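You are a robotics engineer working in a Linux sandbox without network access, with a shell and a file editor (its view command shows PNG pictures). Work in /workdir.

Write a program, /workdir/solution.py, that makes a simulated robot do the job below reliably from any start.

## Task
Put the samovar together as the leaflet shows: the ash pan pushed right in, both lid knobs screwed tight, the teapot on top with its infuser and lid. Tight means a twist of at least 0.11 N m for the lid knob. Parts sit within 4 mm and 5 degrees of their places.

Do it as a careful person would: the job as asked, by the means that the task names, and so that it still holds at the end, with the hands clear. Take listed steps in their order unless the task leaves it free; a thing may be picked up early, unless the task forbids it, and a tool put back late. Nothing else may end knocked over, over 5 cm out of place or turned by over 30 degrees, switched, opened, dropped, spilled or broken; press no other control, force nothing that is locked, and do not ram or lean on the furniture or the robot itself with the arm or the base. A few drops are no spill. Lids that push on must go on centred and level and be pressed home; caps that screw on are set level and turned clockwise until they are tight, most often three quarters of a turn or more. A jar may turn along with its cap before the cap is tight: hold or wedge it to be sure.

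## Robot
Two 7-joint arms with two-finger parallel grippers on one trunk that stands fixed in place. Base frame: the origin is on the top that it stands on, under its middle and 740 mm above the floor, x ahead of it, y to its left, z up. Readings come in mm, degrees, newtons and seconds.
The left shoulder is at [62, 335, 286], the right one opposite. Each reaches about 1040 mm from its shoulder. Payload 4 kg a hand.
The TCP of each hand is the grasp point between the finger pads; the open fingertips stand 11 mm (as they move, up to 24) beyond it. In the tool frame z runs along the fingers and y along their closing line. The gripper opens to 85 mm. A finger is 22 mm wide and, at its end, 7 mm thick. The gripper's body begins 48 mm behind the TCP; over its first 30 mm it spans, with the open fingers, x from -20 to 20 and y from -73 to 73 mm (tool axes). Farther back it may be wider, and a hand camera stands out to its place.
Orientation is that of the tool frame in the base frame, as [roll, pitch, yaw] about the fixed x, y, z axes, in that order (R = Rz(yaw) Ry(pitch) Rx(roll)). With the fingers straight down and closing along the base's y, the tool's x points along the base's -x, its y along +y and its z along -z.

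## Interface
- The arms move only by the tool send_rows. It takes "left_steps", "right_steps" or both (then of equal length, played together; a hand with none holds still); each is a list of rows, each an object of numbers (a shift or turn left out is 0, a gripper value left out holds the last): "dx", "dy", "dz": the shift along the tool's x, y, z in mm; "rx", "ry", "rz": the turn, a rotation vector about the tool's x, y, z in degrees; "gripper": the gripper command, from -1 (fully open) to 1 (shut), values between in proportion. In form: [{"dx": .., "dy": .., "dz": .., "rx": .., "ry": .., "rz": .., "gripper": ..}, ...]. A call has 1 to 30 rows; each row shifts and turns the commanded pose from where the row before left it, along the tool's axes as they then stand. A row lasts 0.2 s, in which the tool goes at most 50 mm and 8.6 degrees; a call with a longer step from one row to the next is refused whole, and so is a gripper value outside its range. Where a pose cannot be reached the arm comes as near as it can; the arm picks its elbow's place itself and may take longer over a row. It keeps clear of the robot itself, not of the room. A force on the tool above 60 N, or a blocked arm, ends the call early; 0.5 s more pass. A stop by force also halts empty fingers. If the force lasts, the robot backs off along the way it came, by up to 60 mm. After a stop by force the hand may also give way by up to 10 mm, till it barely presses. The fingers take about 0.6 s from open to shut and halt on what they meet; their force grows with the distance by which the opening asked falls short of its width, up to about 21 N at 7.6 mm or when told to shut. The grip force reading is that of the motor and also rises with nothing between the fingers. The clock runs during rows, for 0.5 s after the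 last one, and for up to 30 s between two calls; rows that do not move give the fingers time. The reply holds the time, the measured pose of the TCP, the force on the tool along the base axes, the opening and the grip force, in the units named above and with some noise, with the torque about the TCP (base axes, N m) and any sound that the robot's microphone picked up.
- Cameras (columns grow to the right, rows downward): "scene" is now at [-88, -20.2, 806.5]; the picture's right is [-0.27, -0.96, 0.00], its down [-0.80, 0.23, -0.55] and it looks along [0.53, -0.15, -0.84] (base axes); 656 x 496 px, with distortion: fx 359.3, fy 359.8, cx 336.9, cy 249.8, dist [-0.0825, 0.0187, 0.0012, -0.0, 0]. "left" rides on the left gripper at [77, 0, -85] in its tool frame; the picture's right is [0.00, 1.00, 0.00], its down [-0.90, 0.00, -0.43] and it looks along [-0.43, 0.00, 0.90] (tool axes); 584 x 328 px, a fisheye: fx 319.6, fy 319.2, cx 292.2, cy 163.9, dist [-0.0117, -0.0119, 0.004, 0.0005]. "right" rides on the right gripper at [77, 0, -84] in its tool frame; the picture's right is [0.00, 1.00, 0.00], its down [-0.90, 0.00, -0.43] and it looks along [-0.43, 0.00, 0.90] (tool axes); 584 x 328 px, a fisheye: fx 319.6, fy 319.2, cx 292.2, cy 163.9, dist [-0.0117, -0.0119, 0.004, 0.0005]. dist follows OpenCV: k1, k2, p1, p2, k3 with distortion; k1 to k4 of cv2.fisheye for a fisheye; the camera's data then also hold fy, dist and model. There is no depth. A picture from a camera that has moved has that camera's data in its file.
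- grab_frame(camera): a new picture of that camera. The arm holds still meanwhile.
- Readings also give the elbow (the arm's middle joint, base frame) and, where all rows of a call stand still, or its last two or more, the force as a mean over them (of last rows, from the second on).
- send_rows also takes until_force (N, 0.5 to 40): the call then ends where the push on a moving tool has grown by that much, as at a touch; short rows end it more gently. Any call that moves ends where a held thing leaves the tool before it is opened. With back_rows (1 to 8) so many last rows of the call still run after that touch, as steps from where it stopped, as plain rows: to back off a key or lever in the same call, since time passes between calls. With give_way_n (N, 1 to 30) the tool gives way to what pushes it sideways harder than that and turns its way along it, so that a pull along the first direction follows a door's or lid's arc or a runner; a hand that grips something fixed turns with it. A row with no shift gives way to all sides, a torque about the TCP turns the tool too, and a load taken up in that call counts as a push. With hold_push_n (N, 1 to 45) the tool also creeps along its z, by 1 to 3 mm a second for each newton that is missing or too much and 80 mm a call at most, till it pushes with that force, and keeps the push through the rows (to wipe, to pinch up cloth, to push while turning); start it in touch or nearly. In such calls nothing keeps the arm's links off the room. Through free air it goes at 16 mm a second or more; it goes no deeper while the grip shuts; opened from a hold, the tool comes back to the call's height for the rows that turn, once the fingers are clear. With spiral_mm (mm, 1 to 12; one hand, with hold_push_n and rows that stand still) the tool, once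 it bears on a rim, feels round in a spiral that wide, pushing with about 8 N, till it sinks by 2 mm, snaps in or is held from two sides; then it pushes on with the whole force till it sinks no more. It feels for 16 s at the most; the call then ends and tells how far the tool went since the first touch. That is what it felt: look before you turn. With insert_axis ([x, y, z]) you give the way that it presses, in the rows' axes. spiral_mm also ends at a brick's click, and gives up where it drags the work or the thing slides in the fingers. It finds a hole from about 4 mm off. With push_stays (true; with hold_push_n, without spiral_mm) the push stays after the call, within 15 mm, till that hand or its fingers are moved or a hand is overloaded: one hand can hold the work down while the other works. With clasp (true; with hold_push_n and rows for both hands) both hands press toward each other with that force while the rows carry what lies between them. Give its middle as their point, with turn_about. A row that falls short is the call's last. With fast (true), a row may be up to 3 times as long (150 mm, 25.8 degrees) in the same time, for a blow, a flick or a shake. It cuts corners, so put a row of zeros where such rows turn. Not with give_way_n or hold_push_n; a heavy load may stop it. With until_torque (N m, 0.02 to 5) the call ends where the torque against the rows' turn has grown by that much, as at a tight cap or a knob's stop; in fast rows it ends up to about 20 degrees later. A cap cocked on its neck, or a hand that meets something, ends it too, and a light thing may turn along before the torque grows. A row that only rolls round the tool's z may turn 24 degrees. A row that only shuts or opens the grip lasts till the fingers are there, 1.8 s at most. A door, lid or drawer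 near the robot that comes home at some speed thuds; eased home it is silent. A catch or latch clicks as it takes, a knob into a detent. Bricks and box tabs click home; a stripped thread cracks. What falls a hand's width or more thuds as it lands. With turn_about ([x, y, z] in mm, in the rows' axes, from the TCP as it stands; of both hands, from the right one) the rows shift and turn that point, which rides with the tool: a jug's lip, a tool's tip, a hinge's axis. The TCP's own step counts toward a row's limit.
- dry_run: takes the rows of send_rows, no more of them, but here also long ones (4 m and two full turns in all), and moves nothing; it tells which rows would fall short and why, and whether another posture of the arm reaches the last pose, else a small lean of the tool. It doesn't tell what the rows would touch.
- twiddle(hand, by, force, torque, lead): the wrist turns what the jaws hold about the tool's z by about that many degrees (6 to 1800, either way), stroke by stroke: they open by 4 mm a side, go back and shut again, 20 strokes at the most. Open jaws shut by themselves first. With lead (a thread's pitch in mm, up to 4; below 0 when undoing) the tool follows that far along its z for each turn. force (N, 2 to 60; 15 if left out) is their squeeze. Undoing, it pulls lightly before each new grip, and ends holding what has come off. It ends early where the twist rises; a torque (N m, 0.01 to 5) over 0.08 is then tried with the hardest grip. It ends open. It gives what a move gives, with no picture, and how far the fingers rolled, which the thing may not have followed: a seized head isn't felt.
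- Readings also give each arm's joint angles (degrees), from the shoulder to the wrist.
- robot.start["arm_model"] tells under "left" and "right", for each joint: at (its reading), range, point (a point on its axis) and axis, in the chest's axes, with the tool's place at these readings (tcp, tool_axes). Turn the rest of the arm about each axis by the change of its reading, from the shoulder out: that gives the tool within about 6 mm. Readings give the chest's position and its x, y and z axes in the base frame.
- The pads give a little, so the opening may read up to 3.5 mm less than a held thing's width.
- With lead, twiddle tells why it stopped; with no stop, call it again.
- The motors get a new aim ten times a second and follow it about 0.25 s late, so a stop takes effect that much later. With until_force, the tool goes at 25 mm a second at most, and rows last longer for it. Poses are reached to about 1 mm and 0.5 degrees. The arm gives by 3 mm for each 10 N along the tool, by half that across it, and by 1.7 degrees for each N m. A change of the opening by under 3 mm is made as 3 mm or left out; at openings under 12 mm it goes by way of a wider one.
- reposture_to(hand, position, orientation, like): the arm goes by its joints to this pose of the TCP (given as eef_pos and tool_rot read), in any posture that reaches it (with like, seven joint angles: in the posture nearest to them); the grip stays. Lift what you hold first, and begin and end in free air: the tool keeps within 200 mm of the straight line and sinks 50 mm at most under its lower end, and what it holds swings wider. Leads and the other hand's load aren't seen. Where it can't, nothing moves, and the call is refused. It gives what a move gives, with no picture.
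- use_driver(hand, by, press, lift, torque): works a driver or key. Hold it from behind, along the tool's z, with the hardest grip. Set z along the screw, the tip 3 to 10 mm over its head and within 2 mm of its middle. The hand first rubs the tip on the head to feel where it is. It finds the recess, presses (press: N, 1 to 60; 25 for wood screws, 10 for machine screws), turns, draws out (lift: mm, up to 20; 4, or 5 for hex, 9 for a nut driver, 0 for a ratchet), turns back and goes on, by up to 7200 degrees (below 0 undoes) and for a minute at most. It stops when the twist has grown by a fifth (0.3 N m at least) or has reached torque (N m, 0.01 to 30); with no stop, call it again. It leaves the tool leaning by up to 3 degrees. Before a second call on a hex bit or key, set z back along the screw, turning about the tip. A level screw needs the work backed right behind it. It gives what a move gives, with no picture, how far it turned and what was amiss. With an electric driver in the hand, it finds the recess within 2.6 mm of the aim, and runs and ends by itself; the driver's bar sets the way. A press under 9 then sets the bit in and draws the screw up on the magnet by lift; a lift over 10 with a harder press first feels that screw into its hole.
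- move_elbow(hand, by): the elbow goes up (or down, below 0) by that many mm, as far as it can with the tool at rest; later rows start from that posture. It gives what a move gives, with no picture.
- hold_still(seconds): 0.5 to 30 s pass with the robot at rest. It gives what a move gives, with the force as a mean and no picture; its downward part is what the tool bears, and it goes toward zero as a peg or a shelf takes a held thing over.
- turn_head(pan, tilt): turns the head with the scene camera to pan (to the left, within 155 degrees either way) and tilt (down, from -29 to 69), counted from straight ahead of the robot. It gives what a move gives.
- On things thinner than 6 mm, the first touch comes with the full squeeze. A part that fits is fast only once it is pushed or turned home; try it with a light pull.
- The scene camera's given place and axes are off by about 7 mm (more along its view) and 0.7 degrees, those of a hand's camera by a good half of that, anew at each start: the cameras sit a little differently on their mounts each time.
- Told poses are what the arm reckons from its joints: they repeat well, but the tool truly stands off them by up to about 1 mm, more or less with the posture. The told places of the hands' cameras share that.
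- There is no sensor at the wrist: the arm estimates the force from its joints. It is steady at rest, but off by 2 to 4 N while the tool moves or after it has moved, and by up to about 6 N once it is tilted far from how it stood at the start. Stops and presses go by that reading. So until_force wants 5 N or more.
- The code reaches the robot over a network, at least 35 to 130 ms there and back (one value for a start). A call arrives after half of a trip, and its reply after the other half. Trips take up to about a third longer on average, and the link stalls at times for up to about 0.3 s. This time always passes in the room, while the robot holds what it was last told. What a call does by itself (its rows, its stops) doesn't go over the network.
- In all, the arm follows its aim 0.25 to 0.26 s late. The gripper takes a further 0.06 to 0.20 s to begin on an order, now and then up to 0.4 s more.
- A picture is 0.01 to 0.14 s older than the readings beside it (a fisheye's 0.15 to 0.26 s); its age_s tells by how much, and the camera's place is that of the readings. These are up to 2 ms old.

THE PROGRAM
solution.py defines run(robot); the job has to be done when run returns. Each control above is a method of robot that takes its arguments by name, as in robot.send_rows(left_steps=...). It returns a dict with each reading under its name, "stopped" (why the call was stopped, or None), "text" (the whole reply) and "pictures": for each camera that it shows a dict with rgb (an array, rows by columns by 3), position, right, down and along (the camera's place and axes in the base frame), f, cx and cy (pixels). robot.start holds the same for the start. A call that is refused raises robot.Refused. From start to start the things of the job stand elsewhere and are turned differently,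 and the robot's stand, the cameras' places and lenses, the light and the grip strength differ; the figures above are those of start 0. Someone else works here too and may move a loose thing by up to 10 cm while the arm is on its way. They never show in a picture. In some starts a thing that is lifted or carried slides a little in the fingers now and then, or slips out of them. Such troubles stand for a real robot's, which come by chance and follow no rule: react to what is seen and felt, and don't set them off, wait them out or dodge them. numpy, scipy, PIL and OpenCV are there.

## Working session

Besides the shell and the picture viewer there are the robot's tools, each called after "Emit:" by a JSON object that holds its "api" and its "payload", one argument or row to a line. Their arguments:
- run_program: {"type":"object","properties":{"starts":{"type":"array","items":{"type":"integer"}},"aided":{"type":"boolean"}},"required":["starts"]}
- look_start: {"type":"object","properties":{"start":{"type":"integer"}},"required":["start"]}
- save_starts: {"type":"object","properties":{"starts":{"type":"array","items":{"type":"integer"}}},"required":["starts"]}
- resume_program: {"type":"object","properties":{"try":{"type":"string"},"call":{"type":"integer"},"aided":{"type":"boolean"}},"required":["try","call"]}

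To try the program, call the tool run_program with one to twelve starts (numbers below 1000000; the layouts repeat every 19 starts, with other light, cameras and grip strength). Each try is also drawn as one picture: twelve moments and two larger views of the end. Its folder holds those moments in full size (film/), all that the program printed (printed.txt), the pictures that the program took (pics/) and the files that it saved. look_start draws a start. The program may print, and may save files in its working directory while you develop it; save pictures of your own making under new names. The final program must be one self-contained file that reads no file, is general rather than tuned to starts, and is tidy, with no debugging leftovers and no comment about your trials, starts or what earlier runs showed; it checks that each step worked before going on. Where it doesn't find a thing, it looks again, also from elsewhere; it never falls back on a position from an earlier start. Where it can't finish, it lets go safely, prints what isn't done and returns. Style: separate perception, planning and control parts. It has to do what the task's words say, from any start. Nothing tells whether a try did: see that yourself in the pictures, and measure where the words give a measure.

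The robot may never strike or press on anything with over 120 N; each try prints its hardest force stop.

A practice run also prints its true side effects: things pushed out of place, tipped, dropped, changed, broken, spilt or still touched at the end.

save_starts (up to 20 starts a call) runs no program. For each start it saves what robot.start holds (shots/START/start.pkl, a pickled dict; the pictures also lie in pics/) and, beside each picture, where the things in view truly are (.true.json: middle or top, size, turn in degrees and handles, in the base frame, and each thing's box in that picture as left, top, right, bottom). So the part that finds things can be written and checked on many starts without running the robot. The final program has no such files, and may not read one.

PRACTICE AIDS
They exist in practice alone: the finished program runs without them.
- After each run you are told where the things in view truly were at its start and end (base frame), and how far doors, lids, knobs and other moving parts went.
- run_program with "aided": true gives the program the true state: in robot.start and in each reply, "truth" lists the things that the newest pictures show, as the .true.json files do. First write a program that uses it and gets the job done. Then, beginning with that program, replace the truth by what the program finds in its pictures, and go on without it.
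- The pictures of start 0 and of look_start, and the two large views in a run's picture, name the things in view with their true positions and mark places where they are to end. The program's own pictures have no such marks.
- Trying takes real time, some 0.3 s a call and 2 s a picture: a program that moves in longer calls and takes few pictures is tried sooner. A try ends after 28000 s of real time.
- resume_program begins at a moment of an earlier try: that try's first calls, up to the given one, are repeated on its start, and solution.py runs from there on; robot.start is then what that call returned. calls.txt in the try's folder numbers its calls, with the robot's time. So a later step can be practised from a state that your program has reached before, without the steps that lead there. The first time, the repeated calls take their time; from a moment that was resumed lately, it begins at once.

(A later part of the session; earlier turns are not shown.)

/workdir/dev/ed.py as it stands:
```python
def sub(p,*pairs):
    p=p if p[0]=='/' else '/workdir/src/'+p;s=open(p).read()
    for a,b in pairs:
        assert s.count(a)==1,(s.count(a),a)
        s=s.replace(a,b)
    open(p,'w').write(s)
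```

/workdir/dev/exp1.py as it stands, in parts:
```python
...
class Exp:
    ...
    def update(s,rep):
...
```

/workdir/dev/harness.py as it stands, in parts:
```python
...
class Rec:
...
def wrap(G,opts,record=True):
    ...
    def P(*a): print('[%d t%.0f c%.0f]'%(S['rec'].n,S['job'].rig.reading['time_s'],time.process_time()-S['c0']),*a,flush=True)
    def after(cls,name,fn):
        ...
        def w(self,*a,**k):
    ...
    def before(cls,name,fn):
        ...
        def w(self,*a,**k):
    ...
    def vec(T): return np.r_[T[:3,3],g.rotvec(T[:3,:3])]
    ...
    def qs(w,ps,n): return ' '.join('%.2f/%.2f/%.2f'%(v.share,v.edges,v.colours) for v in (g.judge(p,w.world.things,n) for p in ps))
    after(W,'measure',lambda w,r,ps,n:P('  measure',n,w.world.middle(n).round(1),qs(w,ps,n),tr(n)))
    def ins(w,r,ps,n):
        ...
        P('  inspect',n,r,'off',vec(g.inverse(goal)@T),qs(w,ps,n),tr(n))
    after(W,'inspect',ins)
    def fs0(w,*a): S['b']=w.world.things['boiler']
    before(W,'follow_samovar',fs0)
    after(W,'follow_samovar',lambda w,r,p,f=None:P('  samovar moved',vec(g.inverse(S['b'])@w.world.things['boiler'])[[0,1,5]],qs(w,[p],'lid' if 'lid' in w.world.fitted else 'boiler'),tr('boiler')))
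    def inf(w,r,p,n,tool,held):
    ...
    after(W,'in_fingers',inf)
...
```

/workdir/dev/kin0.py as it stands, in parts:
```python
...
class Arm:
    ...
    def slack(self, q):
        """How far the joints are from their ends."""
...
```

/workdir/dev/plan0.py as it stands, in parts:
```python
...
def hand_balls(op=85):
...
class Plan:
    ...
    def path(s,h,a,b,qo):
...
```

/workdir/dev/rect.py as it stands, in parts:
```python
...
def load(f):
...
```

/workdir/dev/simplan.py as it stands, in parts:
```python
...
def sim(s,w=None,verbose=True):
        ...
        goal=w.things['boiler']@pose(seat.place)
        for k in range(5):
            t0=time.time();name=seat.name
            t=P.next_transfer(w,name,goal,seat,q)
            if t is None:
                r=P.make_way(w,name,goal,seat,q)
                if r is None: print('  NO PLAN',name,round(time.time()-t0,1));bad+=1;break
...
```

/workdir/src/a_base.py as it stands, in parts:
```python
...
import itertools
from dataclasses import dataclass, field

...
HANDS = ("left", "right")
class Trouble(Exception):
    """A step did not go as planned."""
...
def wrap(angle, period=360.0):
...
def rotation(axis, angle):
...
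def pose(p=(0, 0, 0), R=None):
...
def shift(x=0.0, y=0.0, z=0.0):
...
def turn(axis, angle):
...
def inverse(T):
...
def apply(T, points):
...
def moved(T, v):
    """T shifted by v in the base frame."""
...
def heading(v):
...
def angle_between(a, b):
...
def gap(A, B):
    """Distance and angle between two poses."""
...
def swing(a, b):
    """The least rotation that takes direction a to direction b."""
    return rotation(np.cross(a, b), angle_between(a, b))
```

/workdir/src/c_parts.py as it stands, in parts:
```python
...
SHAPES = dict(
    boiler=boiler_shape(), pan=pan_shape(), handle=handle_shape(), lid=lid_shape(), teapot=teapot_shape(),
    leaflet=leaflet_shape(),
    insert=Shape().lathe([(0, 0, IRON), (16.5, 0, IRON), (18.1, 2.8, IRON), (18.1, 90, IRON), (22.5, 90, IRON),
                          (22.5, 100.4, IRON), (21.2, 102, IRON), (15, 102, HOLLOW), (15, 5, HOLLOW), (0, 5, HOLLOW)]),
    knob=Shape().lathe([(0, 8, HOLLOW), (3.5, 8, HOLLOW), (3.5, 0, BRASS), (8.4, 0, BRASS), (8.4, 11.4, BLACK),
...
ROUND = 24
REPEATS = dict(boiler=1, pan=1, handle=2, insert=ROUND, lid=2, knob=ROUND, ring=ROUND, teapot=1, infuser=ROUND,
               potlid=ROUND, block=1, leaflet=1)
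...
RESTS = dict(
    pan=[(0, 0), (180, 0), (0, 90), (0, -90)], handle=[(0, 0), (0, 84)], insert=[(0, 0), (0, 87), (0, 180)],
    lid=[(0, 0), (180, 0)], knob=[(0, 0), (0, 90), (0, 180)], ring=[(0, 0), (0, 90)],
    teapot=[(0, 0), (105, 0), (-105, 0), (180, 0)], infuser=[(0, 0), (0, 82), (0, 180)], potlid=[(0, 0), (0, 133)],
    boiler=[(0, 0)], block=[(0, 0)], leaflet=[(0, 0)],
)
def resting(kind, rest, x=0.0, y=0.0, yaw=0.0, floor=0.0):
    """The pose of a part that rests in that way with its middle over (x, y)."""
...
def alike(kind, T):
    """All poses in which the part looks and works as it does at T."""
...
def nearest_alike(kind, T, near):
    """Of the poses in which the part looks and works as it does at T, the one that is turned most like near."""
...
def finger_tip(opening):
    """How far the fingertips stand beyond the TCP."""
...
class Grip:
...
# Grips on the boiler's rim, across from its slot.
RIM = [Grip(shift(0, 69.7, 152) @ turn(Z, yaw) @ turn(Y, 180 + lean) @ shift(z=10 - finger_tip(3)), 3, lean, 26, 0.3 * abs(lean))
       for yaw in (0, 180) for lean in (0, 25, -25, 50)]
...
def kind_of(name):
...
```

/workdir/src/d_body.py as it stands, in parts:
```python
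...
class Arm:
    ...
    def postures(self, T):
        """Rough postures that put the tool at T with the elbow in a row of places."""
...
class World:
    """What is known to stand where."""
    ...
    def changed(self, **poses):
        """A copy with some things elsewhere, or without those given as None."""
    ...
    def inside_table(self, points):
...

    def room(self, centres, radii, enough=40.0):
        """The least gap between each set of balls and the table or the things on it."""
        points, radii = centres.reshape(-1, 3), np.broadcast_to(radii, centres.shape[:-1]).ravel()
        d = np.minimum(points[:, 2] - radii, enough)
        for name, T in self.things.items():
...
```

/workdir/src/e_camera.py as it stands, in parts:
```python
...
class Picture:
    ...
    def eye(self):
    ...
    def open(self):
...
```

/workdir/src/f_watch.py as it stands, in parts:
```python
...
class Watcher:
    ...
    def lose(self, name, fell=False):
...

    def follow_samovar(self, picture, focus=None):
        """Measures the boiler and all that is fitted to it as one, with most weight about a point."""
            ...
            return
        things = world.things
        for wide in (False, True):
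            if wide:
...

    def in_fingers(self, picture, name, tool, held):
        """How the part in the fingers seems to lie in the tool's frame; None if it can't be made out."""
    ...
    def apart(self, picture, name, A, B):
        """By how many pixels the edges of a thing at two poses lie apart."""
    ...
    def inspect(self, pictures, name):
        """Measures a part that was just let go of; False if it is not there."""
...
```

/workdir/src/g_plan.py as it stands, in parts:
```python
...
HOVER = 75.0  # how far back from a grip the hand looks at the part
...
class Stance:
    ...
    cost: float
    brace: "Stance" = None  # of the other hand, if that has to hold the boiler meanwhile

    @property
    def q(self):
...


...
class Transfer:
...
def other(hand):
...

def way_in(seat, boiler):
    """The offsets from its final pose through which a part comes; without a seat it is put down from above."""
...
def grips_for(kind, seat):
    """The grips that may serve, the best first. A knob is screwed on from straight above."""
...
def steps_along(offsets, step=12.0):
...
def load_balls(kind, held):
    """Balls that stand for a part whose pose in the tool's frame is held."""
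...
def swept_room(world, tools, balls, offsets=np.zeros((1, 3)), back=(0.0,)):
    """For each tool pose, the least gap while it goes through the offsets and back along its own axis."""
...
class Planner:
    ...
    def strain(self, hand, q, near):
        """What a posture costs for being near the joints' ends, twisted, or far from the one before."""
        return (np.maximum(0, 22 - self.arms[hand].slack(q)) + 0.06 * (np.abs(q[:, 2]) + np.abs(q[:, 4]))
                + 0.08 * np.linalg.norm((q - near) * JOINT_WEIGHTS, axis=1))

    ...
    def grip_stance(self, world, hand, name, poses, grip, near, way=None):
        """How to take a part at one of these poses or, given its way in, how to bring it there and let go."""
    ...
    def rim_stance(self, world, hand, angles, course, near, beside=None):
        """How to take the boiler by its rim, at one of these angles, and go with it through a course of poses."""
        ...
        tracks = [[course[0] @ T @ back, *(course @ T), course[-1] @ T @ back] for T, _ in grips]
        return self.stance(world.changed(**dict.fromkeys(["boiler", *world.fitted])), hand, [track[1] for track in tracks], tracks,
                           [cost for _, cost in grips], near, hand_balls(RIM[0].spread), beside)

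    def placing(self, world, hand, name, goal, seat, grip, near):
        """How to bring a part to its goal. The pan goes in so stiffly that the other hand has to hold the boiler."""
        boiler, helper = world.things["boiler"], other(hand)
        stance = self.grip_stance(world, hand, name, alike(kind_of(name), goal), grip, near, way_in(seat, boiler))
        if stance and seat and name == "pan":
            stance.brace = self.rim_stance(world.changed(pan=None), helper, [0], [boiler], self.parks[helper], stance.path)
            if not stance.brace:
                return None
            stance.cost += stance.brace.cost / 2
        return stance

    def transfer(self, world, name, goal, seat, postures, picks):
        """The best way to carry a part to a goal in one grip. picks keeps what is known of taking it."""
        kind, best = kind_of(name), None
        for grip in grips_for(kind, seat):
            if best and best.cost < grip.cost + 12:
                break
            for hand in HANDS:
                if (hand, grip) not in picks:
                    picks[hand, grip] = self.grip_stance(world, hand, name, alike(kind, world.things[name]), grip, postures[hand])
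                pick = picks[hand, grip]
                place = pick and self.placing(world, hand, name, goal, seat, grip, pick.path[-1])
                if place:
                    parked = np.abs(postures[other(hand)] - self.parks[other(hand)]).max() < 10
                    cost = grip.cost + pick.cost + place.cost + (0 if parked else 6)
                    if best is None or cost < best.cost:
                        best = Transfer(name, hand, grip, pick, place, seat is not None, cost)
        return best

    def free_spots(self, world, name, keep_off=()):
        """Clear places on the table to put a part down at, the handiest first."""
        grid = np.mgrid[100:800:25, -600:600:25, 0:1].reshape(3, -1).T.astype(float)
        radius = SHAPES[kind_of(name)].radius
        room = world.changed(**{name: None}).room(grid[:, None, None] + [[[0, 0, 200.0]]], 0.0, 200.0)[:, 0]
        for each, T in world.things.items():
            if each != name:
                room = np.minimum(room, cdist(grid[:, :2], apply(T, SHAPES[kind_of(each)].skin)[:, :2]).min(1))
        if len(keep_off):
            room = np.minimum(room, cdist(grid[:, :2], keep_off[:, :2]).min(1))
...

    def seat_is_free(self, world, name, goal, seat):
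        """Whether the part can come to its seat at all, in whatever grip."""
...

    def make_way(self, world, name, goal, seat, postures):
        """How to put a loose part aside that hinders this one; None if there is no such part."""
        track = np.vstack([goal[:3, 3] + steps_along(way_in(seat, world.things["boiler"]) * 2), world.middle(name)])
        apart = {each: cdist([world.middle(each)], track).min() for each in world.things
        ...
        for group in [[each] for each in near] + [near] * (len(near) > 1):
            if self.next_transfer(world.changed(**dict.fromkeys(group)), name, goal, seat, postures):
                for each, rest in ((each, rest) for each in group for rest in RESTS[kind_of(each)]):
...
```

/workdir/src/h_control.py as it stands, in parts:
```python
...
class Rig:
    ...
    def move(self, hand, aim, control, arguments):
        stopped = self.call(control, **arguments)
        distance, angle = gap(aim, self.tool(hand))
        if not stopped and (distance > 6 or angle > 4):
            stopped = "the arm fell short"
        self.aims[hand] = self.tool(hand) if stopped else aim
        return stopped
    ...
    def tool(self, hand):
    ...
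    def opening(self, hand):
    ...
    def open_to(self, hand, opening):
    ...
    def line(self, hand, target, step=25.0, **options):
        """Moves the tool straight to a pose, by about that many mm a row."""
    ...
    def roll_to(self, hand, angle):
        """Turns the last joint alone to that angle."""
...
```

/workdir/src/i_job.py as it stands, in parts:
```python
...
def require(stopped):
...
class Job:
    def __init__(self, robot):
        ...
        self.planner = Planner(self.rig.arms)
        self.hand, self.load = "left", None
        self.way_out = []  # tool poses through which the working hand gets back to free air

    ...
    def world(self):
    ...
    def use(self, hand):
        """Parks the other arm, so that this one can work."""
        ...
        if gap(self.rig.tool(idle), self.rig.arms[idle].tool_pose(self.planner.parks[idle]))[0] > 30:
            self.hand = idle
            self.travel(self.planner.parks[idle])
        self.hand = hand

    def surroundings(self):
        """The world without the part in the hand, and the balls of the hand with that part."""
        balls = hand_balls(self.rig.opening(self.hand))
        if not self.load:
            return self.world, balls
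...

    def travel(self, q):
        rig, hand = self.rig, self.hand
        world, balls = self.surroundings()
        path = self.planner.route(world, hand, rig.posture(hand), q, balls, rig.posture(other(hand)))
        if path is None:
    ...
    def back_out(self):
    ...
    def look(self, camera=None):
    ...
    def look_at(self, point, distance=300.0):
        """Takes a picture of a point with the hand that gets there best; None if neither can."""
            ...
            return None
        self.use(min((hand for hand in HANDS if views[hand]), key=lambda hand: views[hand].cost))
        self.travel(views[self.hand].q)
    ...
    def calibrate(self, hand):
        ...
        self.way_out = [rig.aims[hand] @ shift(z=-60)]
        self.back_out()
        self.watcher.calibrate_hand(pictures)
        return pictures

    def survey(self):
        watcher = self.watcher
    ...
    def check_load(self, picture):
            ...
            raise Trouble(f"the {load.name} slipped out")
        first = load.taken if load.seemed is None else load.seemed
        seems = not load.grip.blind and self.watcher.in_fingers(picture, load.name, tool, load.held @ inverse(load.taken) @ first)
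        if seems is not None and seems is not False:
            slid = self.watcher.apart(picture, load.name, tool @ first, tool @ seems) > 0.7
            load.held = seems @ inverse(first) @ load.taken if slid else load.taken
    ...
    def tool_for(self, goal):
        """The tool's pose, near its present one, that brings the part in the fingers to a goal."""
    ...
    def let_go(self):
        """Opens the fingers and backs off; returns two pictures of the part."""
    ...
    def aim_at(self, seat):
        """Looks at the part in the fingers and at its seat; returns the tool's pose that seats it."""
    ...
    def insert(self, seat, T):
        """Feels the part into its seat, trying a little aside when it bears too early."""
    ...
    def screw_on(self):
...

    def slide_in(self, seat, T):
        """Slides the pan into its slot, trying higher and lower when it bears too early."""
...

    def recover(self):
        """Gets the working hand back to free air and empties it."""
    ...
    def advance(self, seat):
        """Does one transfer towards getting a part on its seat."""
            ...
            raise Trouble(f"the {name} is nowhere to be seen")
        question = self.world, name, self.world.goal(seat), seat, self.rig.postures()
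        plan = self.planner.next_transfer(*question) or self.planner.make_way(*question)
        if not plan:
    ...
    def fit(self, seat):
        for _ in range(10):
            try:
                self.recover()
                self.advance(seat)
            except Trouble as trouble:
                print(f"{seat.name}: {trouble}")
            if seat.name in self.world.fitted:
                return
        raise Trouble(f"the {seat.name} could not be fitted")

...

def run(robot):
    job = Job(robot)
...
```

```bash
cd /workdir && cat > /tmp/e.py <<'E'
from ed import sub
import re
sub('c_parts.py',('''RIM = [Grip(shift(0, 69.7, 152) @ turn(Z, yaw) @ turn(Y, 180 + lean) @ shift(z=10 - finger_tip(3)), 3, lean, 26, 0.3 * abs(lean))''',
'''RIM = [Grip(shift(0, 70.3, 152) @ turn(Z, yaw) @ turn(Y, 180 + lean) @ shift(z=10 - finger_tip(6)), 6, lean, 28, 0.3 * abs(lean))'''))
s=open('src/g_plan.py').read()
a=s.index('    def placing(');b=s.index('    def free_spots(')
s=s[:a]+'''    def placing(self, world, hand, name, goal, seat, grip, near):
        """How to bring a part to its goal. The pan goes in so stiffly that the other hand has to hold the boiler."""
        boiler, helper = world.things["boiler"], other(hand)
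        stance = self.grip_stance(world, hand, name, alike(kind_of(name), goal), grip, near, way_in(seat, boiler))
        if stance and seat and name == "pan":
            stance.brace = self.rim_stance(world.changed(pan=None), helper, [0], [boiler], self.parks[helper], stance.path)
            if not stance.brace:
                return None
            stance.cost += stance.brace.cost / 2
        return stance

    def transfer(self, world, name, goal, seat, postures, picks, barred):
        """The best way to carry a part to a goal in one grip.

        For each hand and grip, picks keeps how the part is taken, and barred whether the goal is out of reach.
        """
        kind, best = kind_of(name), None
        for grip, hand in itertools.product(grips_for(kind, seat), HANDS):
            if best and best.cost < grip.cost + 12:
                break
            if (hand, grip) in barred:
                continue
            if (hand, grip) not in picks:
                picks[hand, grip] = self.grip_stance(world, hand, name, alike(kind, world.things[name]), grip, postures[hand])
            pick = picks[hand, grip]
            if not pick or (best and best.cost < grip.cost + pick.cost + 6):
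                continue
            place = self.placing(world, hand, name, goal, seat, grip, pick.path[-1])
            if not place:
                barred.add((hand, grip))
                continue
            parked = np.abs(postures[other(hand)] - self.parks[other(hand)]).max() < 10
            cost = grip.cost + pick.cost + place.cost + (0 if parked else 6)
            if best is None or cost < best.cost:
                best = Transfer(name, hand, grip, pick, place, seat is not None, cost)
        return best

'''+s[b:]
a=s.index('    def seat_is_free(');b=s.index('    def make_way(')
s=s[:a]+'''    def seat_is_free(self, world, seat, limit=np.inf):
        """Whether a part can come to its seat in some grip, at no more than that cost."""
        kind, goal, way = kind_of(seat.name), world.goal(seat), way_in(seat, world.things["boiler"])
        loose = world.changed(**dict.fromkeys([seat.name, "boiler", *world.fitted]))
        if swept_room(loose, goal[None], load_balls(kind, np.eye(4)), steps_along(way))[0] < 5:
            return False
        for grip, hand in itertools.product(grips_for(kind, seat), HANDS):
            place = grip.cost + 12 < limit and self.placing(world, hand, seat.name, goal, seat, grip, self.parks[hand])
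            if place and grip.cost + place.cost < limit:
                return True
        return False

    def shunt(self, world, seat, postures, limit):
        """How to slide the bare boiler towards a pose in which the seat is free: the hand, its stance and the course."""
        boiler, others, skin = world.things["boiler"], world.changed(boiler=None), SHAPES["boiler"].skin
        shifts = [0 * X] + [r * rotation(Z, a) @ X for r in (40, 80) for a in range(0, 360, 45)]
        moves = itertools.product(shifts, (0, 25, -25, 50, -50, 75, -75, 100, -100, 130, -130))
        for v, angle in sorted(moves, key=lambda move: np.linalg.norm(move[0]) + 1.2 * abs(move[1]))[1:]:
            course = np.array([moved(boiler @ turn(Z, s * angle), s * v) for s in np.linspace(0, 1, 9)])
            points = np.array([apply(T, skin) for T in course])
            room = others.room(points, 0.0, table=False)
            if (room < min(room[0] - 1, 18)).any() or world.inside_table(course[-1, :3, 3]) < 130:
                continue
            if self.seat_is_free(world.changed(boiler=course[-1]), seat, limit):
                course = course[:min(9, 1 + 400 // max(abs(angle), 1))]
                stances = {hand: self.rim_stance(world, hand, range(0, 360, 45), course[[0, len(course) // 2, -1]], postures[hand])
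                           for hand in HANDS}
                if any(stances.values()):
                    hand = cheapest(stances)
                    return hand, stances[hand], course
        return None

    def put_downs(self, world, name, rest, postures, picks, keep_off=()):
        """Yields ways to put a part down on a free place so that it rests as asked."""
        kind = kind_of(name)
        yaws = [0] if REPEATS[kind] == ROUND and rest[1] % 180 == 0 else range(0, 360, 30)
        for spot in self.free_spots(world, name, keep_off):
            goals = [resting(kind, rest, *spot[:2], yaw) for yaw in yaws]
            found = [self.transfer(world, name, goal, None, postures, picks, set()) for goal in goals]
            yield from sorted(filter(None, found), key=lambda t: t.cost)

    def next_transfer(self, world, seat, postures):
        """Straight to the seat if that can be done well, else to a place on the table that brings the part closer."""
        if not self.seat_is_free(world, seat):
            return None
        name, kind, goal, picks, barred = seat.name, kind_of(seat.name), world.goal(seat), {}, set()
        best = self.transfer(world, name, goal, seat, postures, picks, barred)
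        if best and best.cost < 100:
            return best
        to_beat = best.cost - 25 if best else np.inf
        for first in itertools.islice(self.put_downs(world, name, RESTS[kind][0], postures, picks), 30):
            there = world.changed(**{name: first.place.T @ inverse(first.grip.T)})
            second = self.transfer(there, name, goal, seat, self.parks, {}, barred)
            if second and second.cost < to_beat:
                best, to_beat = first, second.cost
                if second.cost < 90:
                    break
        tilt = angle_between(world.things[name][:3, 2], Z)
        rests = [rest for rest in RESTS[kind][1:] if angle_between(resting(kind, rest)[:3, 2], Z) < tilt + 20]
        return best or next((t for rest in rests for t in self.put_downs(world, name, rest, postures, picks)), None)

'''+s[b:]
open('src/g_plan.py','w').write(s)
sub('g_plan.py',('''    def make_way(self, world, name, goal, seat, postures):
        """How to put a loose part aside that hinders this one; None if there is no such part."""
''','''    def make_way(self, world, seat, postures):
        """How to put a loose part aside that hinders this one; None if there is no such part."""
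        name, goal = seat.name, world.goal(seat)
'''),('self.next_transfer(world.changed(**dict.fromkeys(group)), name, goal, seat, postures)','self.next_transfer(world.changed(**dict.fromkeys(group)), seat, postures)'),
('''def way_in(seat''','''def cheapest(stances):
    """The hand that has the better stance."""
    return min((hand for hand in HANDS if stances[hand]), key=lambda hand: stances[hand].cost)


def way_in(seat'''))
sub('d_body.py',('def room(self, centres, radii, enough=40.0):','def room(self, centres, radii, enough=40.0, table=True):'),
('d = np.minimum(points[:, 2] - radii, enough)','d = np.minimum(points[:, 2] - radii + (0 if table else enough), enough)'))
sub('/workdir/dev/simplan.py',('t=P.next_transfer(w,name,goal,seat,q)','''if name=='pan' and not P.seat_is_free(w,seat,85):
                sh=P.shunt(w,seat,q,75)
                if sh:
                    print('  SHUNT',sh[0],sh[1].q.round(),(sh[2][-1]-sh[2][0])[:2,3].round(),round(wrap(heading(sh[2][-1][:3,0])-heading(sh[2][0][:3,0]))),'%.1f s'%(time.time()-t0));w.things['boiler']=sh[2][-1];continue
                print('  no shunt %.1f s'%(time.time()-t0))
            t=P.next_transfer(w,seat,q)'''),('P.make_way(w,name,goal,seat,q)','P.make_way(w,seat,q)'),('for k in range(5)','for k in range(7)'))
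E
PYTHONPATH=dev python3 /tmp/e.py && cd dev && export OMP_NUM_THREADS=1 && (python3 simplan.py p 0 1 2 3 4 5 6 7 8 9 > /tmp/a.txt & python3 simplan.py p 10 11 12 13 14 15 16 17 18 > /tmp/b.txt; wait); cat /tmp/a.txt /tmp/b.txt | cut -c1-200 | grep -v "joint travel"
```

```text
== 0 boiler [ 423. -201.] slot faces 87 leaflet [792. 179.] parks 10.0 -60.0
  SHUNT left [ 50.  40. -14.  62.   9.  79.  76.] [0. 0.] 50 0.4 s
  pan      right [300. 100.  14.] lean    0 cost  15 ( 9  5) [(1, 194), (2, 59)]  plan 2.2 route 0.1 [ -1.  48.  -0.  70.   0.  61. 104.] [ 58.  39.  -0.  91.   0.  50. 122.] 
  pan      left  seat lean  -30 cost  79 (10 28) [(2, 118), (2, 164)]  plan 1.6 route 1.0 [ 26.  45.   0.  89. -13.  73. -19.] [ 41.  34. -37. 125.  97.  32.  65.] 
     brace 7 [  11.   19.    0.   96.   -0.   65. -144.] y -27 route True
== 1 boiler [ 505. -157.] slot faces -180 leaflet [751. 266.] parks 0.0 -40.0
  pan      right [350. 150.  14.] lean    0 cost  13 ( 8  4) [(1, 182), (2, 75)]  plan 1.9 route 0.1 [-0. 41. -0. 85.  0. 53. 92.] [56. 45. -0. 78.  0. 57. 94.] 
  pan      left  seat lean  -30 cost  69 ( 5 17) [(1, 90), (2, 81)]  plan 1.4 route 0.1 [31. 50.  0. 77. -1. 83. -1.] [76. 42.  0. 94. 43. 45. 73.] 
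     brace 6 [  10.   36.  -15.   70.    9.   76. -115.] y -28 route True
== 2 boiler [294. 125.] slot faces -57 leaflet [379. 507.] parks -30.0 -20.0
  SHUNT left [ 36.  13.   0. 104.  -0.  62.  66.] [0. 0.] -25 0.6 s
  pan      right [500. 125.  14.] lean    0 cost  10 ( 7  3) [(1, 63), (1, 76)]  plan 6.3 route 0.0 [ 34.  62.  -0.  41.   0.  77. 153.] [43. 53. -0. 60.  0. 66. 77.] 
  pan      right seat lean   45 cost  77 (12 37) [(2, 44), (3, 168)]  plan 2.5 route 0.5 [ 12.  62. -11.  64. -37.  69. 120.] [-34.  72. -80. 133.  81.  26.   3.] 
     brace 10 [ 32.  -2.   1. 121.   0.  60. 141.] y -32 route True
== 3 boiler [353. 137.] slot faces -140 leaflet [293. 567.] parks -50.0 -20.0
  pan      left  [150. 125.  14.] lean   15 cost  38 (19 11) [(2, 68), (2, 73)]  plan 2.5 route 0.2 [  4.  62. -22.  46.  14.  88. 156.] [ 35.  31. -40. 123.  21.  49. 151.] 
  pan      left  seat lean  -30 cost  61 (11 16) [(1, 152), (2, 60)]  plan 1.1 route 0.1 [ 63.  39.   0. 104.  -2.  67.  -2.] [ 84.  34.   0. 113.  31.  55.  34.] 
     brace 8 [ 51.  47. -13.  48.   9.  86.  70.] y -27 route True
== 4 boiler [354. 232.] slot faces -44 leaflet [398. 598.] parks -50.0 -20.0
  pan      right seat lean  -15 cost  88 ( 8 28) [(1, 71), (2, 165)]  plan 1.5 route 0.1 [51. 56. -0. 55. 16. 68. 88.] [ 39.  52.  -0.  64. -16.  66. -76.] 
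     brace 11 [ 12.  -3.   1. 123.   0.  60. 123.] y -33 route True
== 5 boiler [381. -25.] slot faces -163 leaflet [601. 294.] parks 0.0 -20.0
  SHUNT left [45. 35.  0. 70. -0. 75. 73.] [ 0. 40.] 0 1.3 s
  pan      left  seat lean  -30 cost  66 (12 19) [(1, 73), (2, 88)]  plan 1.1 route 0.3 [73. 70. -0. 33. 26. 92. 60.] [ 88.  34.   0. 112.  39.  50.  45.] 
     brace 6 [  43.   33.    0.   73.   -0.   74. -116.] y -27 route True
== 6 boiler [201. 124.] slot faces -77 leaflet [374. 519.] parks -50.0 -20.0
  SHUNT right [66. 31.  0. 77. -0. 72. 37.] [ 28. -28.] 0 5.9 s
  pan      right seat lean  -15 cost 110 (11 47) [(1, 75), (3, 153)]  plan 20.5 route 0.5 [55. 71. -0. 23.  9. 98. 36.] [ 59.  20.  27. 133. -48.  32. -69.] 
     brace 16 [ -5.  -8. -45. 125.  -7.  61. 131.] y -33 route True
== 7 boiler [366.  82.] slot faces 134 leaflet [373. 596.] parks -40.0 -20.0
  SHUNT right [ 40.  38. -15.  66.   9.  77.  35.] [0. 0.] -50 0.3 s
  pan      left  [450. 275.  14.] lean    0 cost  22 ( 6  6) [(1, 68), (1, 85)]  plan 5.4 route 0.0 [19. 53. -0. 60.  0. 67. 22.] [  4.  29.  -0. 111.   0.  40. -64.] 
  pan      left  seat lean   45 cost  86 (12 16) [(1, 210), (1, 36)]  plan 1.2 route 0.0 [-28.  59. -12.  72. -18.  85. 146.] [-45.  43. -30. 119. -28.  47. 139.] 
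     brace 6 [ 49.  23.   0.  90.  -0.  67. 125.] y -42 route True
== 8 boiler [356. 110.] slot faces -49 leaflet [341. 510.] parks -50.0 -20.0
  pan      right [475. -25.  14.] lean    0 cost  22 (19  3) [(1, 92), (1, 84)]  plan 1.3 route 0.0 [42. 46. -0. 75.  0. 59.  3.] [33. 40. -0. 89.  0. 51. 87.] 
  pan      right seat lean   45 cost  43 ( 7  7) [(2, 52), (1, 7)]  plan 0.5 route 0.0 [  3.  56.   0.  78. -41.  75. 139.] [ 14.  54.   0.  78. -41.  76. 137.] 
     brace 9 [ 34.   4.   0. 116.  -0.  60. 105.] y -32 route True
== 9 boiler [320.   4.] slot faces -159 leaflet [382. 481.] parks -30.0 -20.0
  pan      left  [525.  75.  14.] lean    0 cost  10 ( 8  2) [(1, 129), (1, 52)]  plan 2.7 route 0.0 [ 32.  41.  -0.  85.   0.  54. -40.] [ 32.  42.  -0.  85.   0.  53. -92.] 
  pan      left  seat lean  -15 cost  83 ( 7 23) [(1, 158), (2, 57)]  plan 1.5 route 0.1 [44. 44.  0. 82. 17. 59. 67.] [ 87.  31.   0. 109.  20.  46.  58.] 
     brace 6 [48. 27.  0. 84. -0. 69. 63.] y -33 route True
== 10 boiler [412. 201.] slot faces -35 leaflet [366. 616.] parks -50.0 -20.0
  SHUNT right [57. 38. -0. 64.  0. 78. 88.] [0. 0.] 25 0.2 s
  pan      left  seat lean  -15 cost  90 ( 9 28) [(1, 131), (1, 46)]  plan 1.1 route 0.1 [26. 68. -0. 30. 10. 94. 41.] [16. 54.  0. 60. -2. 81. -5.] 
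     brace 21 [  56.   25.   -0.   94.  -16.   39. -146.] y -33 route True
== 11 boiler [389.  66.] slot faces 49 leaflet [274. 537.] parks -30.0 -20.0
  pan      left  seat lean  -30 cost  61 (11 16) [(1, 62), (2, 70)]  plan 1.1 route 0.1 [32. 60.  0. 54. 14. 92. 27.] [  2.  46.   0.  84. -24.  71. -38.] 
     brace 6 [50. 22.  0. 92. -0. 66. 89.] y -27 route True
== 12 boiler [392. 146.] slot faces -137 leaflet [360. 496.] parks -50.0 -20.0
  SHUNT right [ 51.  32.   0.  75.  -0.  73. 127.] [28. 28.] -25 0.6 s
  pan      right [475. -25.  14.] lean    0 cost   9 ( 6  3) [(1, 55), (1, 35)]  plan 1.7 route 0.0 [ 35.  59.  -0.  47.   0.  74. 131.] [ 34.  43.  -0.  83.   0.  54. 146.] 
  pan      right seat lean  -30 cost  77 (18 24) [(1, 174), (3, 123)]  plan 1.2 route 0.6 [ 23.  73. -10.  25.  -4. 108. -29.] [ 71.  35. -17. 112.  66.  41.  59.] 
     brace 6 [17. 22.  0. 91. -0. 67. 55.] y -27 route True
== 13 boiler [521. 129.] slot faces -86 leaflet [ 324. -190.] parks -40.0 0.0
  SHUNT left [20. 38.  0. 64. -0. 78. 66.] [0. 0.] 25 0.4 s
  pan      right seat lean   45 cost 102 (42 31) [(2, 227), (3, 263)]  plan 10.7 route 0.9 [  86.   48.   14.  103.   91.   23. -136.] [ -4.  71. -43.  51.  -4.  76. 104.] 
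     brace 6 [ 18.  22.   0.  91.  -0.  67. 133.] y -32 route True
== 14 boiler [332. 226.] slot faces -42 leaflet [223. 586.] parks -60.0 -20.0
  pan      left  [475. 100.  14.] lean    0 cost  17 (10  7) [(1, 177), (1, 179)]  plan 7.6 route 0.1 [17. 34. -0. 99.  0. 46. 87.] [ 32.  36.  -0.  98.   0.  47. -92.] 
  pan      right seat lean   45 cost  84 (32 17) [(1, 133), (2, 91)]  plan 3.4 route 0.1 [  54.   42.   30.  135. -133.   52.  153.] [ 27.  61.   0.  61. -42.  81. 126.] 
     brace 14 [ 15.  -6.   1. 126.   0.  61. -62.] y -32 route True
== 15 boiler [271. 207.] slot faces -130 leaflet [378. 578.] parks -50.0 -20.0
  SHUNT right [ 65.  31.   0.  77.  -0.  72. 120.] [40.  0.] 0 3.4 s
  pan      left  [500. 100.  14.] lean    0 cost  10 ( 7  2) [(1, 72), (1, 66)]  plan 2.7 route 0.0 [ 23.  34.  -0. 100.   0.  46. -25.] [ 31.  38.  -0.  93.   0.  49. -91.] 
  pan      left  seat lean  -30 cost  69 (12 22) [(2, 140), (2, 50)]  plan 1.3 route 0.1 [53. 47.  0. 86. 31. 64. 49.] [ 83.  31.   0. 119.  27.  54.  26.] 
     brace 16 [ 45.  52. -12.  44. -16.  84.  90.] y -27 route True
== 16 boiler [239. 198.] slot faces 51 leaflet [251. 638.] parks -50.0 -20.0
  pan      left  seat lean  -30 cost  69 (16 19) [(1, 130), (2, 74)]  plan 1.2 route 0.1 [ 46.  39.   0. 105.  33.  56.  40.] [-17.  33.   0. 114. -19.  60. -20.] 
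     brace 8 [74. 28.  0. 82. -0. 70. 67.] y -27 route True
== 17 boiler [376. 281.] slot faces -24 leaflet [351. 615.] parks -50.0 -20.0
  SHUNT left [   4.   14.    0.  103.   -0.   63. -114.] [0. 0.] 25 0.9 s
  pan      left  seat lean  -30 cost  72 (11 21) [(1, 55), (1, 47)]  plan 1.1 route 0.0 [ -5.  69. -21.  37.  -3.  95. -49.] [ 4. 58.  0. 56. -2. 95. -4.] 
     brace 24 [  60.   32.   -0.   83.  -18.   45. -139.] y -28 route True
== 18 boiler [298. 149.] slot faces -77 leaflet [293. 543.] parks -50.0 -20.0
  SHUNT left [ 28.  10.   0. 109.  -0.  61.  49.] [0. 0.] 25 0.1 s
  pan      left  [525.  50.  14.] lean    0 cost  11 ( 7  4) [(1, 70), (1, 103)]  plan 5.1 route 0.0 [ 21.  45.  -0.  77.   0.  58. 134.] [29. 40. -0. 88.  0. 51. 31.] 
  pan      right seat lean  -30 cost  77 (13 24) [(1, 78), (2, 111)]  plan 2.2 route 0.1 [59. 65.  0. 45. 26. 87. 56.] [ 27.  41.   0.  96. -37.  55. -54.] 
     brace 14 [ 33.  -6.   1. 125.   0.  61. 109.] y -27 route True
```

```bash
cd /workdir && cat > /tmp/e.py <<'E'
from ed import sub
sub('g_plan.py',('''    brace: "Stance" = None  # of the other hand, if that has to hold the boiler meanwhile
''','''    brace: "Stance" = None  # of the other hand, if that has to hold the boiler meanwhile
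    on_boiler: np.ndarray = None  # the tool in the boiler's frame, if it holds the boiler
'''),
('''        return self.stance(world.changed(**dict.fromkeys(["boiler", *world.fitted])), hand, [track[1] for track in tracks], tracks,
                           [cost for _, cost in grips], near, hand_balls(RIM[0].spread), beside)
''','''        stance = self.stance(world.changed(boiler=None), hand, [track[1] for track in tracks], tracks,
                             [cost for _, cost in grips], near, hand_balls(RIM[0].spread), beside)
        if stance:
            stance.on_boiler = inverse(course[0]) @ stance.T
        return stance
'''),
('''        return (np.maximum(0, 22 - self.arms[hand].slack(q)) + 0.06 * (np.abs(q[:, 2]) + np.abs(q[:, 4]))
                + 0.08''','''        twist = 0.06 * (np.abs(q[:, 2]) + np.abs(q[:, 4])) + 0.4 * np.maximum(0, np.abs(q[:, 2]) - 45)
        return (np.maximum(0, 22 - self.arms[hand].slack(q)) + twist
                + 0.08'''))
sub('h_control.py',('''        distance, angle = gap(aim, self.tool(hand))
        if not stopped and (distance > 6 or angle > 4):
            stopped = "the arm fell short"
''','''        distance, angle = gap(aim, self.tool(hand))
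        if not stopped and ("out of reach" in self.reading["text"] or control == "reposture_to" and (distance > 6 or angle > 4)):
            stopped = "the arm fell short"
'''))
s=open('src/i_job.py').read()
a=s.index('    def slide_in(');b=s.index('    def recover(')
s=s[:a]+'''    def hold_rim(self, hand, stance):
        rig = self.rig
        rig.open_to(hand, RIM[0].spread)
        self.travel(stance.q, hand)
        self.watcher.follow_samovar(self.look(hand), stance.T[:3, 3])
        T = self.world.things["boiler"] @ stance.on_boiler
        if gap(T, stance.T)[0] > 20:
            raise Trouble("the samovar stands elsewhere")
        self.at_rim = hand
        require(rig.line(hand, T @ shift(z=-40)) or rig.line(hand, T, 5, until_force=8))
        rig.open_to(hand, 0)
        if abs(rig.opening(hand) - RIM[0].width) > 4:
            raise Trouble("the fingers missed the boiler's rim")

    def release_rim(self):
        hand, self.at_rim = self.at_rim, None
        if hand:
            self.rig.open_to(hand, RIM[0].spread)
            self.rig.line(hand, self.rig.aims[hand] @ shift(z=-HOVER))

    def shunt(self, hand, stance, course):
        """Slides the boiler over the table by its rim."""
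        self.use(hand)
        self.hold_rim(hand, stance)
        start = self.world.things["boiler"]
        any(self.rig.line(hand, start @ inverse(course[0]) @ T @ stance.on_boiler, 4, until_force=20) for T in course[1:])
        self.world.things["boiler"] = upright(self.rig.tool(hand) @ inverse(stance.on_boiler), 0.0)
        self.release_rim()
        self.watcher.follow_samovar(self.look(), lost=True)
        self.watcher.follow_samovar(self.look_at(apply(self.world.things["boiler"], (0, 0, 180)), 170.0) or self.look())

    def enter_slot(self, seat, T):
        """Feels the pan's nose into the slot, trying higher and lower when it bears on the front."""
        rig, hand, way = self.rig, self.hand, self.world.goal(seat)[:3, 1]
        for lift in (0.5, 4, 8, -3, 12):
            require(rig.line(hand, moved(T, lift * Z - (seat.depth + 4) * way), 5))
            rig.line(hand, moved(T, lift * Z - (seat.depth - 9) * way), 1.5, until_force=5)
            depth = seat.depth - (T - rig.tool(hand))[:3, 3] @ way
            if depth > 3.2:
                return
            require(rig.line(hand, moved(rig.aims[hand], -6 * way), 5))
        raise Trouble("the pan does not find its slot")

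    def push_pan(self, seat, T):
        """Pushes the pan towards the tool pose T till it stops; returns how far short of home that was."""
        rig, hand, way = self.rig, self.hand, self.world.goal(seat)[:3, 1]
        rim = rig.tool(self.at_rim)
        for short, step, force in ((45, 2.5, 30), (25, 4, 15), (6, 4, 12), (-25, 1.5, 7)):
            home = moved(T, (rig.tool(self.at_rim) - rim)[:3, 3] @ way * way)
            if (home - rig.aims[hand])[:3, 3] @ way > short and rig.line(hand, moved(home, -short * way), step, until_force=force):
                break
        self.world.things["boiler"] = moved(self.world.things["boiler"], (rig.tool(self.at_rim) - rim)[:3, 3] @ way * way)
        rig.line(hand, rig.tool(hand))
        return (self.tool_for(self.world.goal(seat)) - rig.tool(hand))[:3, 3] @ way

    def fit_pan(self, stance, seat):
        """Pushes the pan into its slot while the other hand holds the boiler."""
        rig, hand = self.rig, self.hand
        self.hold_rim(other(hand), stance.brace)
        self.way_out.append(moved(self.tool_for(self.world.goal(seat)), -(seat.depth + 10) * self.world.goal(seat)[:3, 1]))
        require(rig.line(hand, self.way_out[-1], 10))
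        T = self.aim_at(seat)
        self.enter_slot(seat, T)
        if self.push_pan(seat, T) > 15:
            raise Trouble("the pan sticks")
        pictures = self.let_go()
        self.release_rim()
        return pictures

    def lower_in(self, T, seat):
        """Lowers a part on to its seat; a knob is screwed tight there."""
        rig, hand, knob = self.rig, self.hand, kind_of(seat.name) == "knob"
        if knob:
            require(rig.line(hand, moved(T, (seat.depth + 15) * Z)))
            self.roll_to(-150 * rig.arms[hand].clockwise)
            T = self.tool_for(self.world.goal(seat))
        require(rig.line(hand, moved(T, (seat.depth + 6) * Z)))
        self.insert(seat, self.aim_at(seat))
        if knob:
            self.screw_on()
        return self.let_go()

    def fit_in(self, stance, seat):
        kind = kind_of(seat.name)
        self.travel(stance.q)
        self.way_out = [self.rig.aims[self.hand]]
        T = self.aim_at(seat)
        if gap(T, stance.T)[0] > 40:
            raise Trouble("the samovar stands elsewhere")
        pictures = self.fit_pan(stance, seat) if kind == "pan" else self.lower_in(T, seat)
        self.watcher.follow_samovar(pictures[-1], self.world.goal(seat)[:3, 3])
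        if not self.watcher.inspect(pictures, seat.name):
            self.watcher.lose(seat.name, fell=True)
            raise Trouble(f"the {seat.name} is not on its seat")
        goal = self.world.goal(seat)
        seen = nearest_alike(kind, self.world.things[seat.name], goal)
        distance, angle = gap(seen, goal)
        if distance > 3.5 or angle > 4.5:
            raise Trouble(f"the {seat.name} sits {distance:.0f} mm and {angle:.0f} degrees off")
        self.world.things[seat.name] = upright(seen, goal[2, 3])
        self.world.fitted.append(seat.name)

'''+s[b:]
open('src/i_job.py','w').write(s)
sub('i_job.py',('''        self.hand, self.load = "left", None
''','''        self.hand, self.load = "left", None  # the working hand and what it holds
        self.at_rim = None  # the hand whose fingers are at the boiler's rim
'''),
('''            self.hand = idle
            self.travel(self.planner.parks[idle])''','''            self.travel(self.planner.parks[idle], idle)'''),
('''    def surroundings(self):''','''    def surroundings(self, hand):'''),
('''        balls = hand_balls(self.rig.opening(self.hand))
        if not self.load:''','''        balls = hand_balls(self.rig.opening(hand))
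        if not self.load or hand != self.hand:'''),
('''    def travel(self, q):
        rig, hand = self.rig, self.hand
        world, balls = self.surroundings()''','''    def travel(self, q, hand=None):
        rig, hand = self.rig, hand or self.hand
        world, balls = self.surroundings(hand)'''),
('''        world, balls = self.surroundings()
        q = np''','''        world, balls = self.surroundings(hand)
        q = np'''),
('''min((hand for hand in HANDS if views[hand]), key=lambda hand: views[hand].cost)''','cheapest(views)'),
('''        first = load.taken if load.seemed is None else load.seemed
        seems = not load.grip.blind and self.watcher.in_fingers(picture, load.name, tool, load.held @ inverse(load.taken) @ first)
        if seems is not None and seems is not False:
            slid = self.watcher.apart(picture, load.name, tool @ first, tool @ seems) > 0.7''','''        if load.grip.blind:
            return
        first = load.taken if load.seemed is None else load.seemed
        seems = self.watcher.in_fingers(picture, load.name, tool, load.held @ inverse(load.taken) @ first)
        if seems is not None:
            slid = self.watcher.apart(picture, load.name, tool @ first, tool @ seems) > 2.0'''),
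('''        self.back_out()
        if self.load:
            load.grip = Grip(inverse(load.held), load.grip.width, load.grip.lean, load.grip.spread, 0.0)''','''        self.back_out()
        self.release_rim()
        if self.load:
            self.use(hand)
            load.grip = replace(load.grip, T=inverse(load.held))'''),
('''        question = self.world, name, self.world.goal(seat), seat, self.rig.postures()
''','''        question = self.world, seat, self.rig.postures()
        if name == "pan" and not self.planner.seat_is_free(self.world, seat, 88):
            shunt = self.planner.shunt(*question, 72)
            if shunt:
                return self.shunt(*shunt)
'''))
sub('a_base.py',('import dataclass, field','import dataclass, field, replace'),('''    return rotation(np.cross(a, b), angle_between(a, b))
''','''    return rotation(np.cross(a, b), angle_between(a, b))


def upright(T, z):
    """T set straight and brought to that height."""
    return pose([*T[:2, 3], z], swing(T[:3, 2], Z) @ T[:3, :3])
'''))
sub('f_watch.py',('def follow_samovar(self, picture, focus=None):','def follow_samovar(self, picture, focus=None, lost=False):'),
('for wide in (False, True):','for wide in (lost, not lost):'))
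sub('/workdir/dev/harness.py',("def fs0(w,*a):","def fs0(w,*a,**k):"),("lambda w,r,p,f=None:","lambda w,r,p,f=None,**k:"),
("    def run(robot):","""    after(g.Job,'push_pan',lambda j,r,*a:P('  pan short %.1f'%r))
    before(g.Job,'shunt',lambda j,h,st,c:P('SHUNT',h,vec(g.inverse(c[0])@c[-1])))
    def dump(j,seat):
        P('STATE',seat.name);w=j.watcher;pickle.dump((dict(w.__dict__,world=w.world.__dict__),j.planner.parks,j.hand),open('state%d.pkl'%S['rec'].n,'wb'))
    before(g.Job,'advance',dump)
    def restore(path):
        def survey(j):
            d,j.planner.parks,j.hand=pickle.load(open(path,'rb'));j.watcher.__dict__.update(d,world=g.World(**d['world']))
        g.Job.survey=survey
    G['restore']=restore
    def run(robot):"""))
sub('i_job.py',('''        for _ in range(10):
            try:
                self.recover()
                self.advance(seat)
            except Trouble as trouble:
                print(f"{seat.name}: {trouble}")
            if seat.name in self.world.fitted:
                return
        raise''','''        for _ in range(10):
            if seat.name in self.world.fitted:
                return
            try:
                self.recover()
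                self.advance(seat)
            except Trouble as trouble:
                print(f"{seat.name}: {trouble}")
        raise'''))
E
PYTHONPATH=dev python3 /tmp/e.py && python3 dev/build.py dev
```

```text
2305 lines
```

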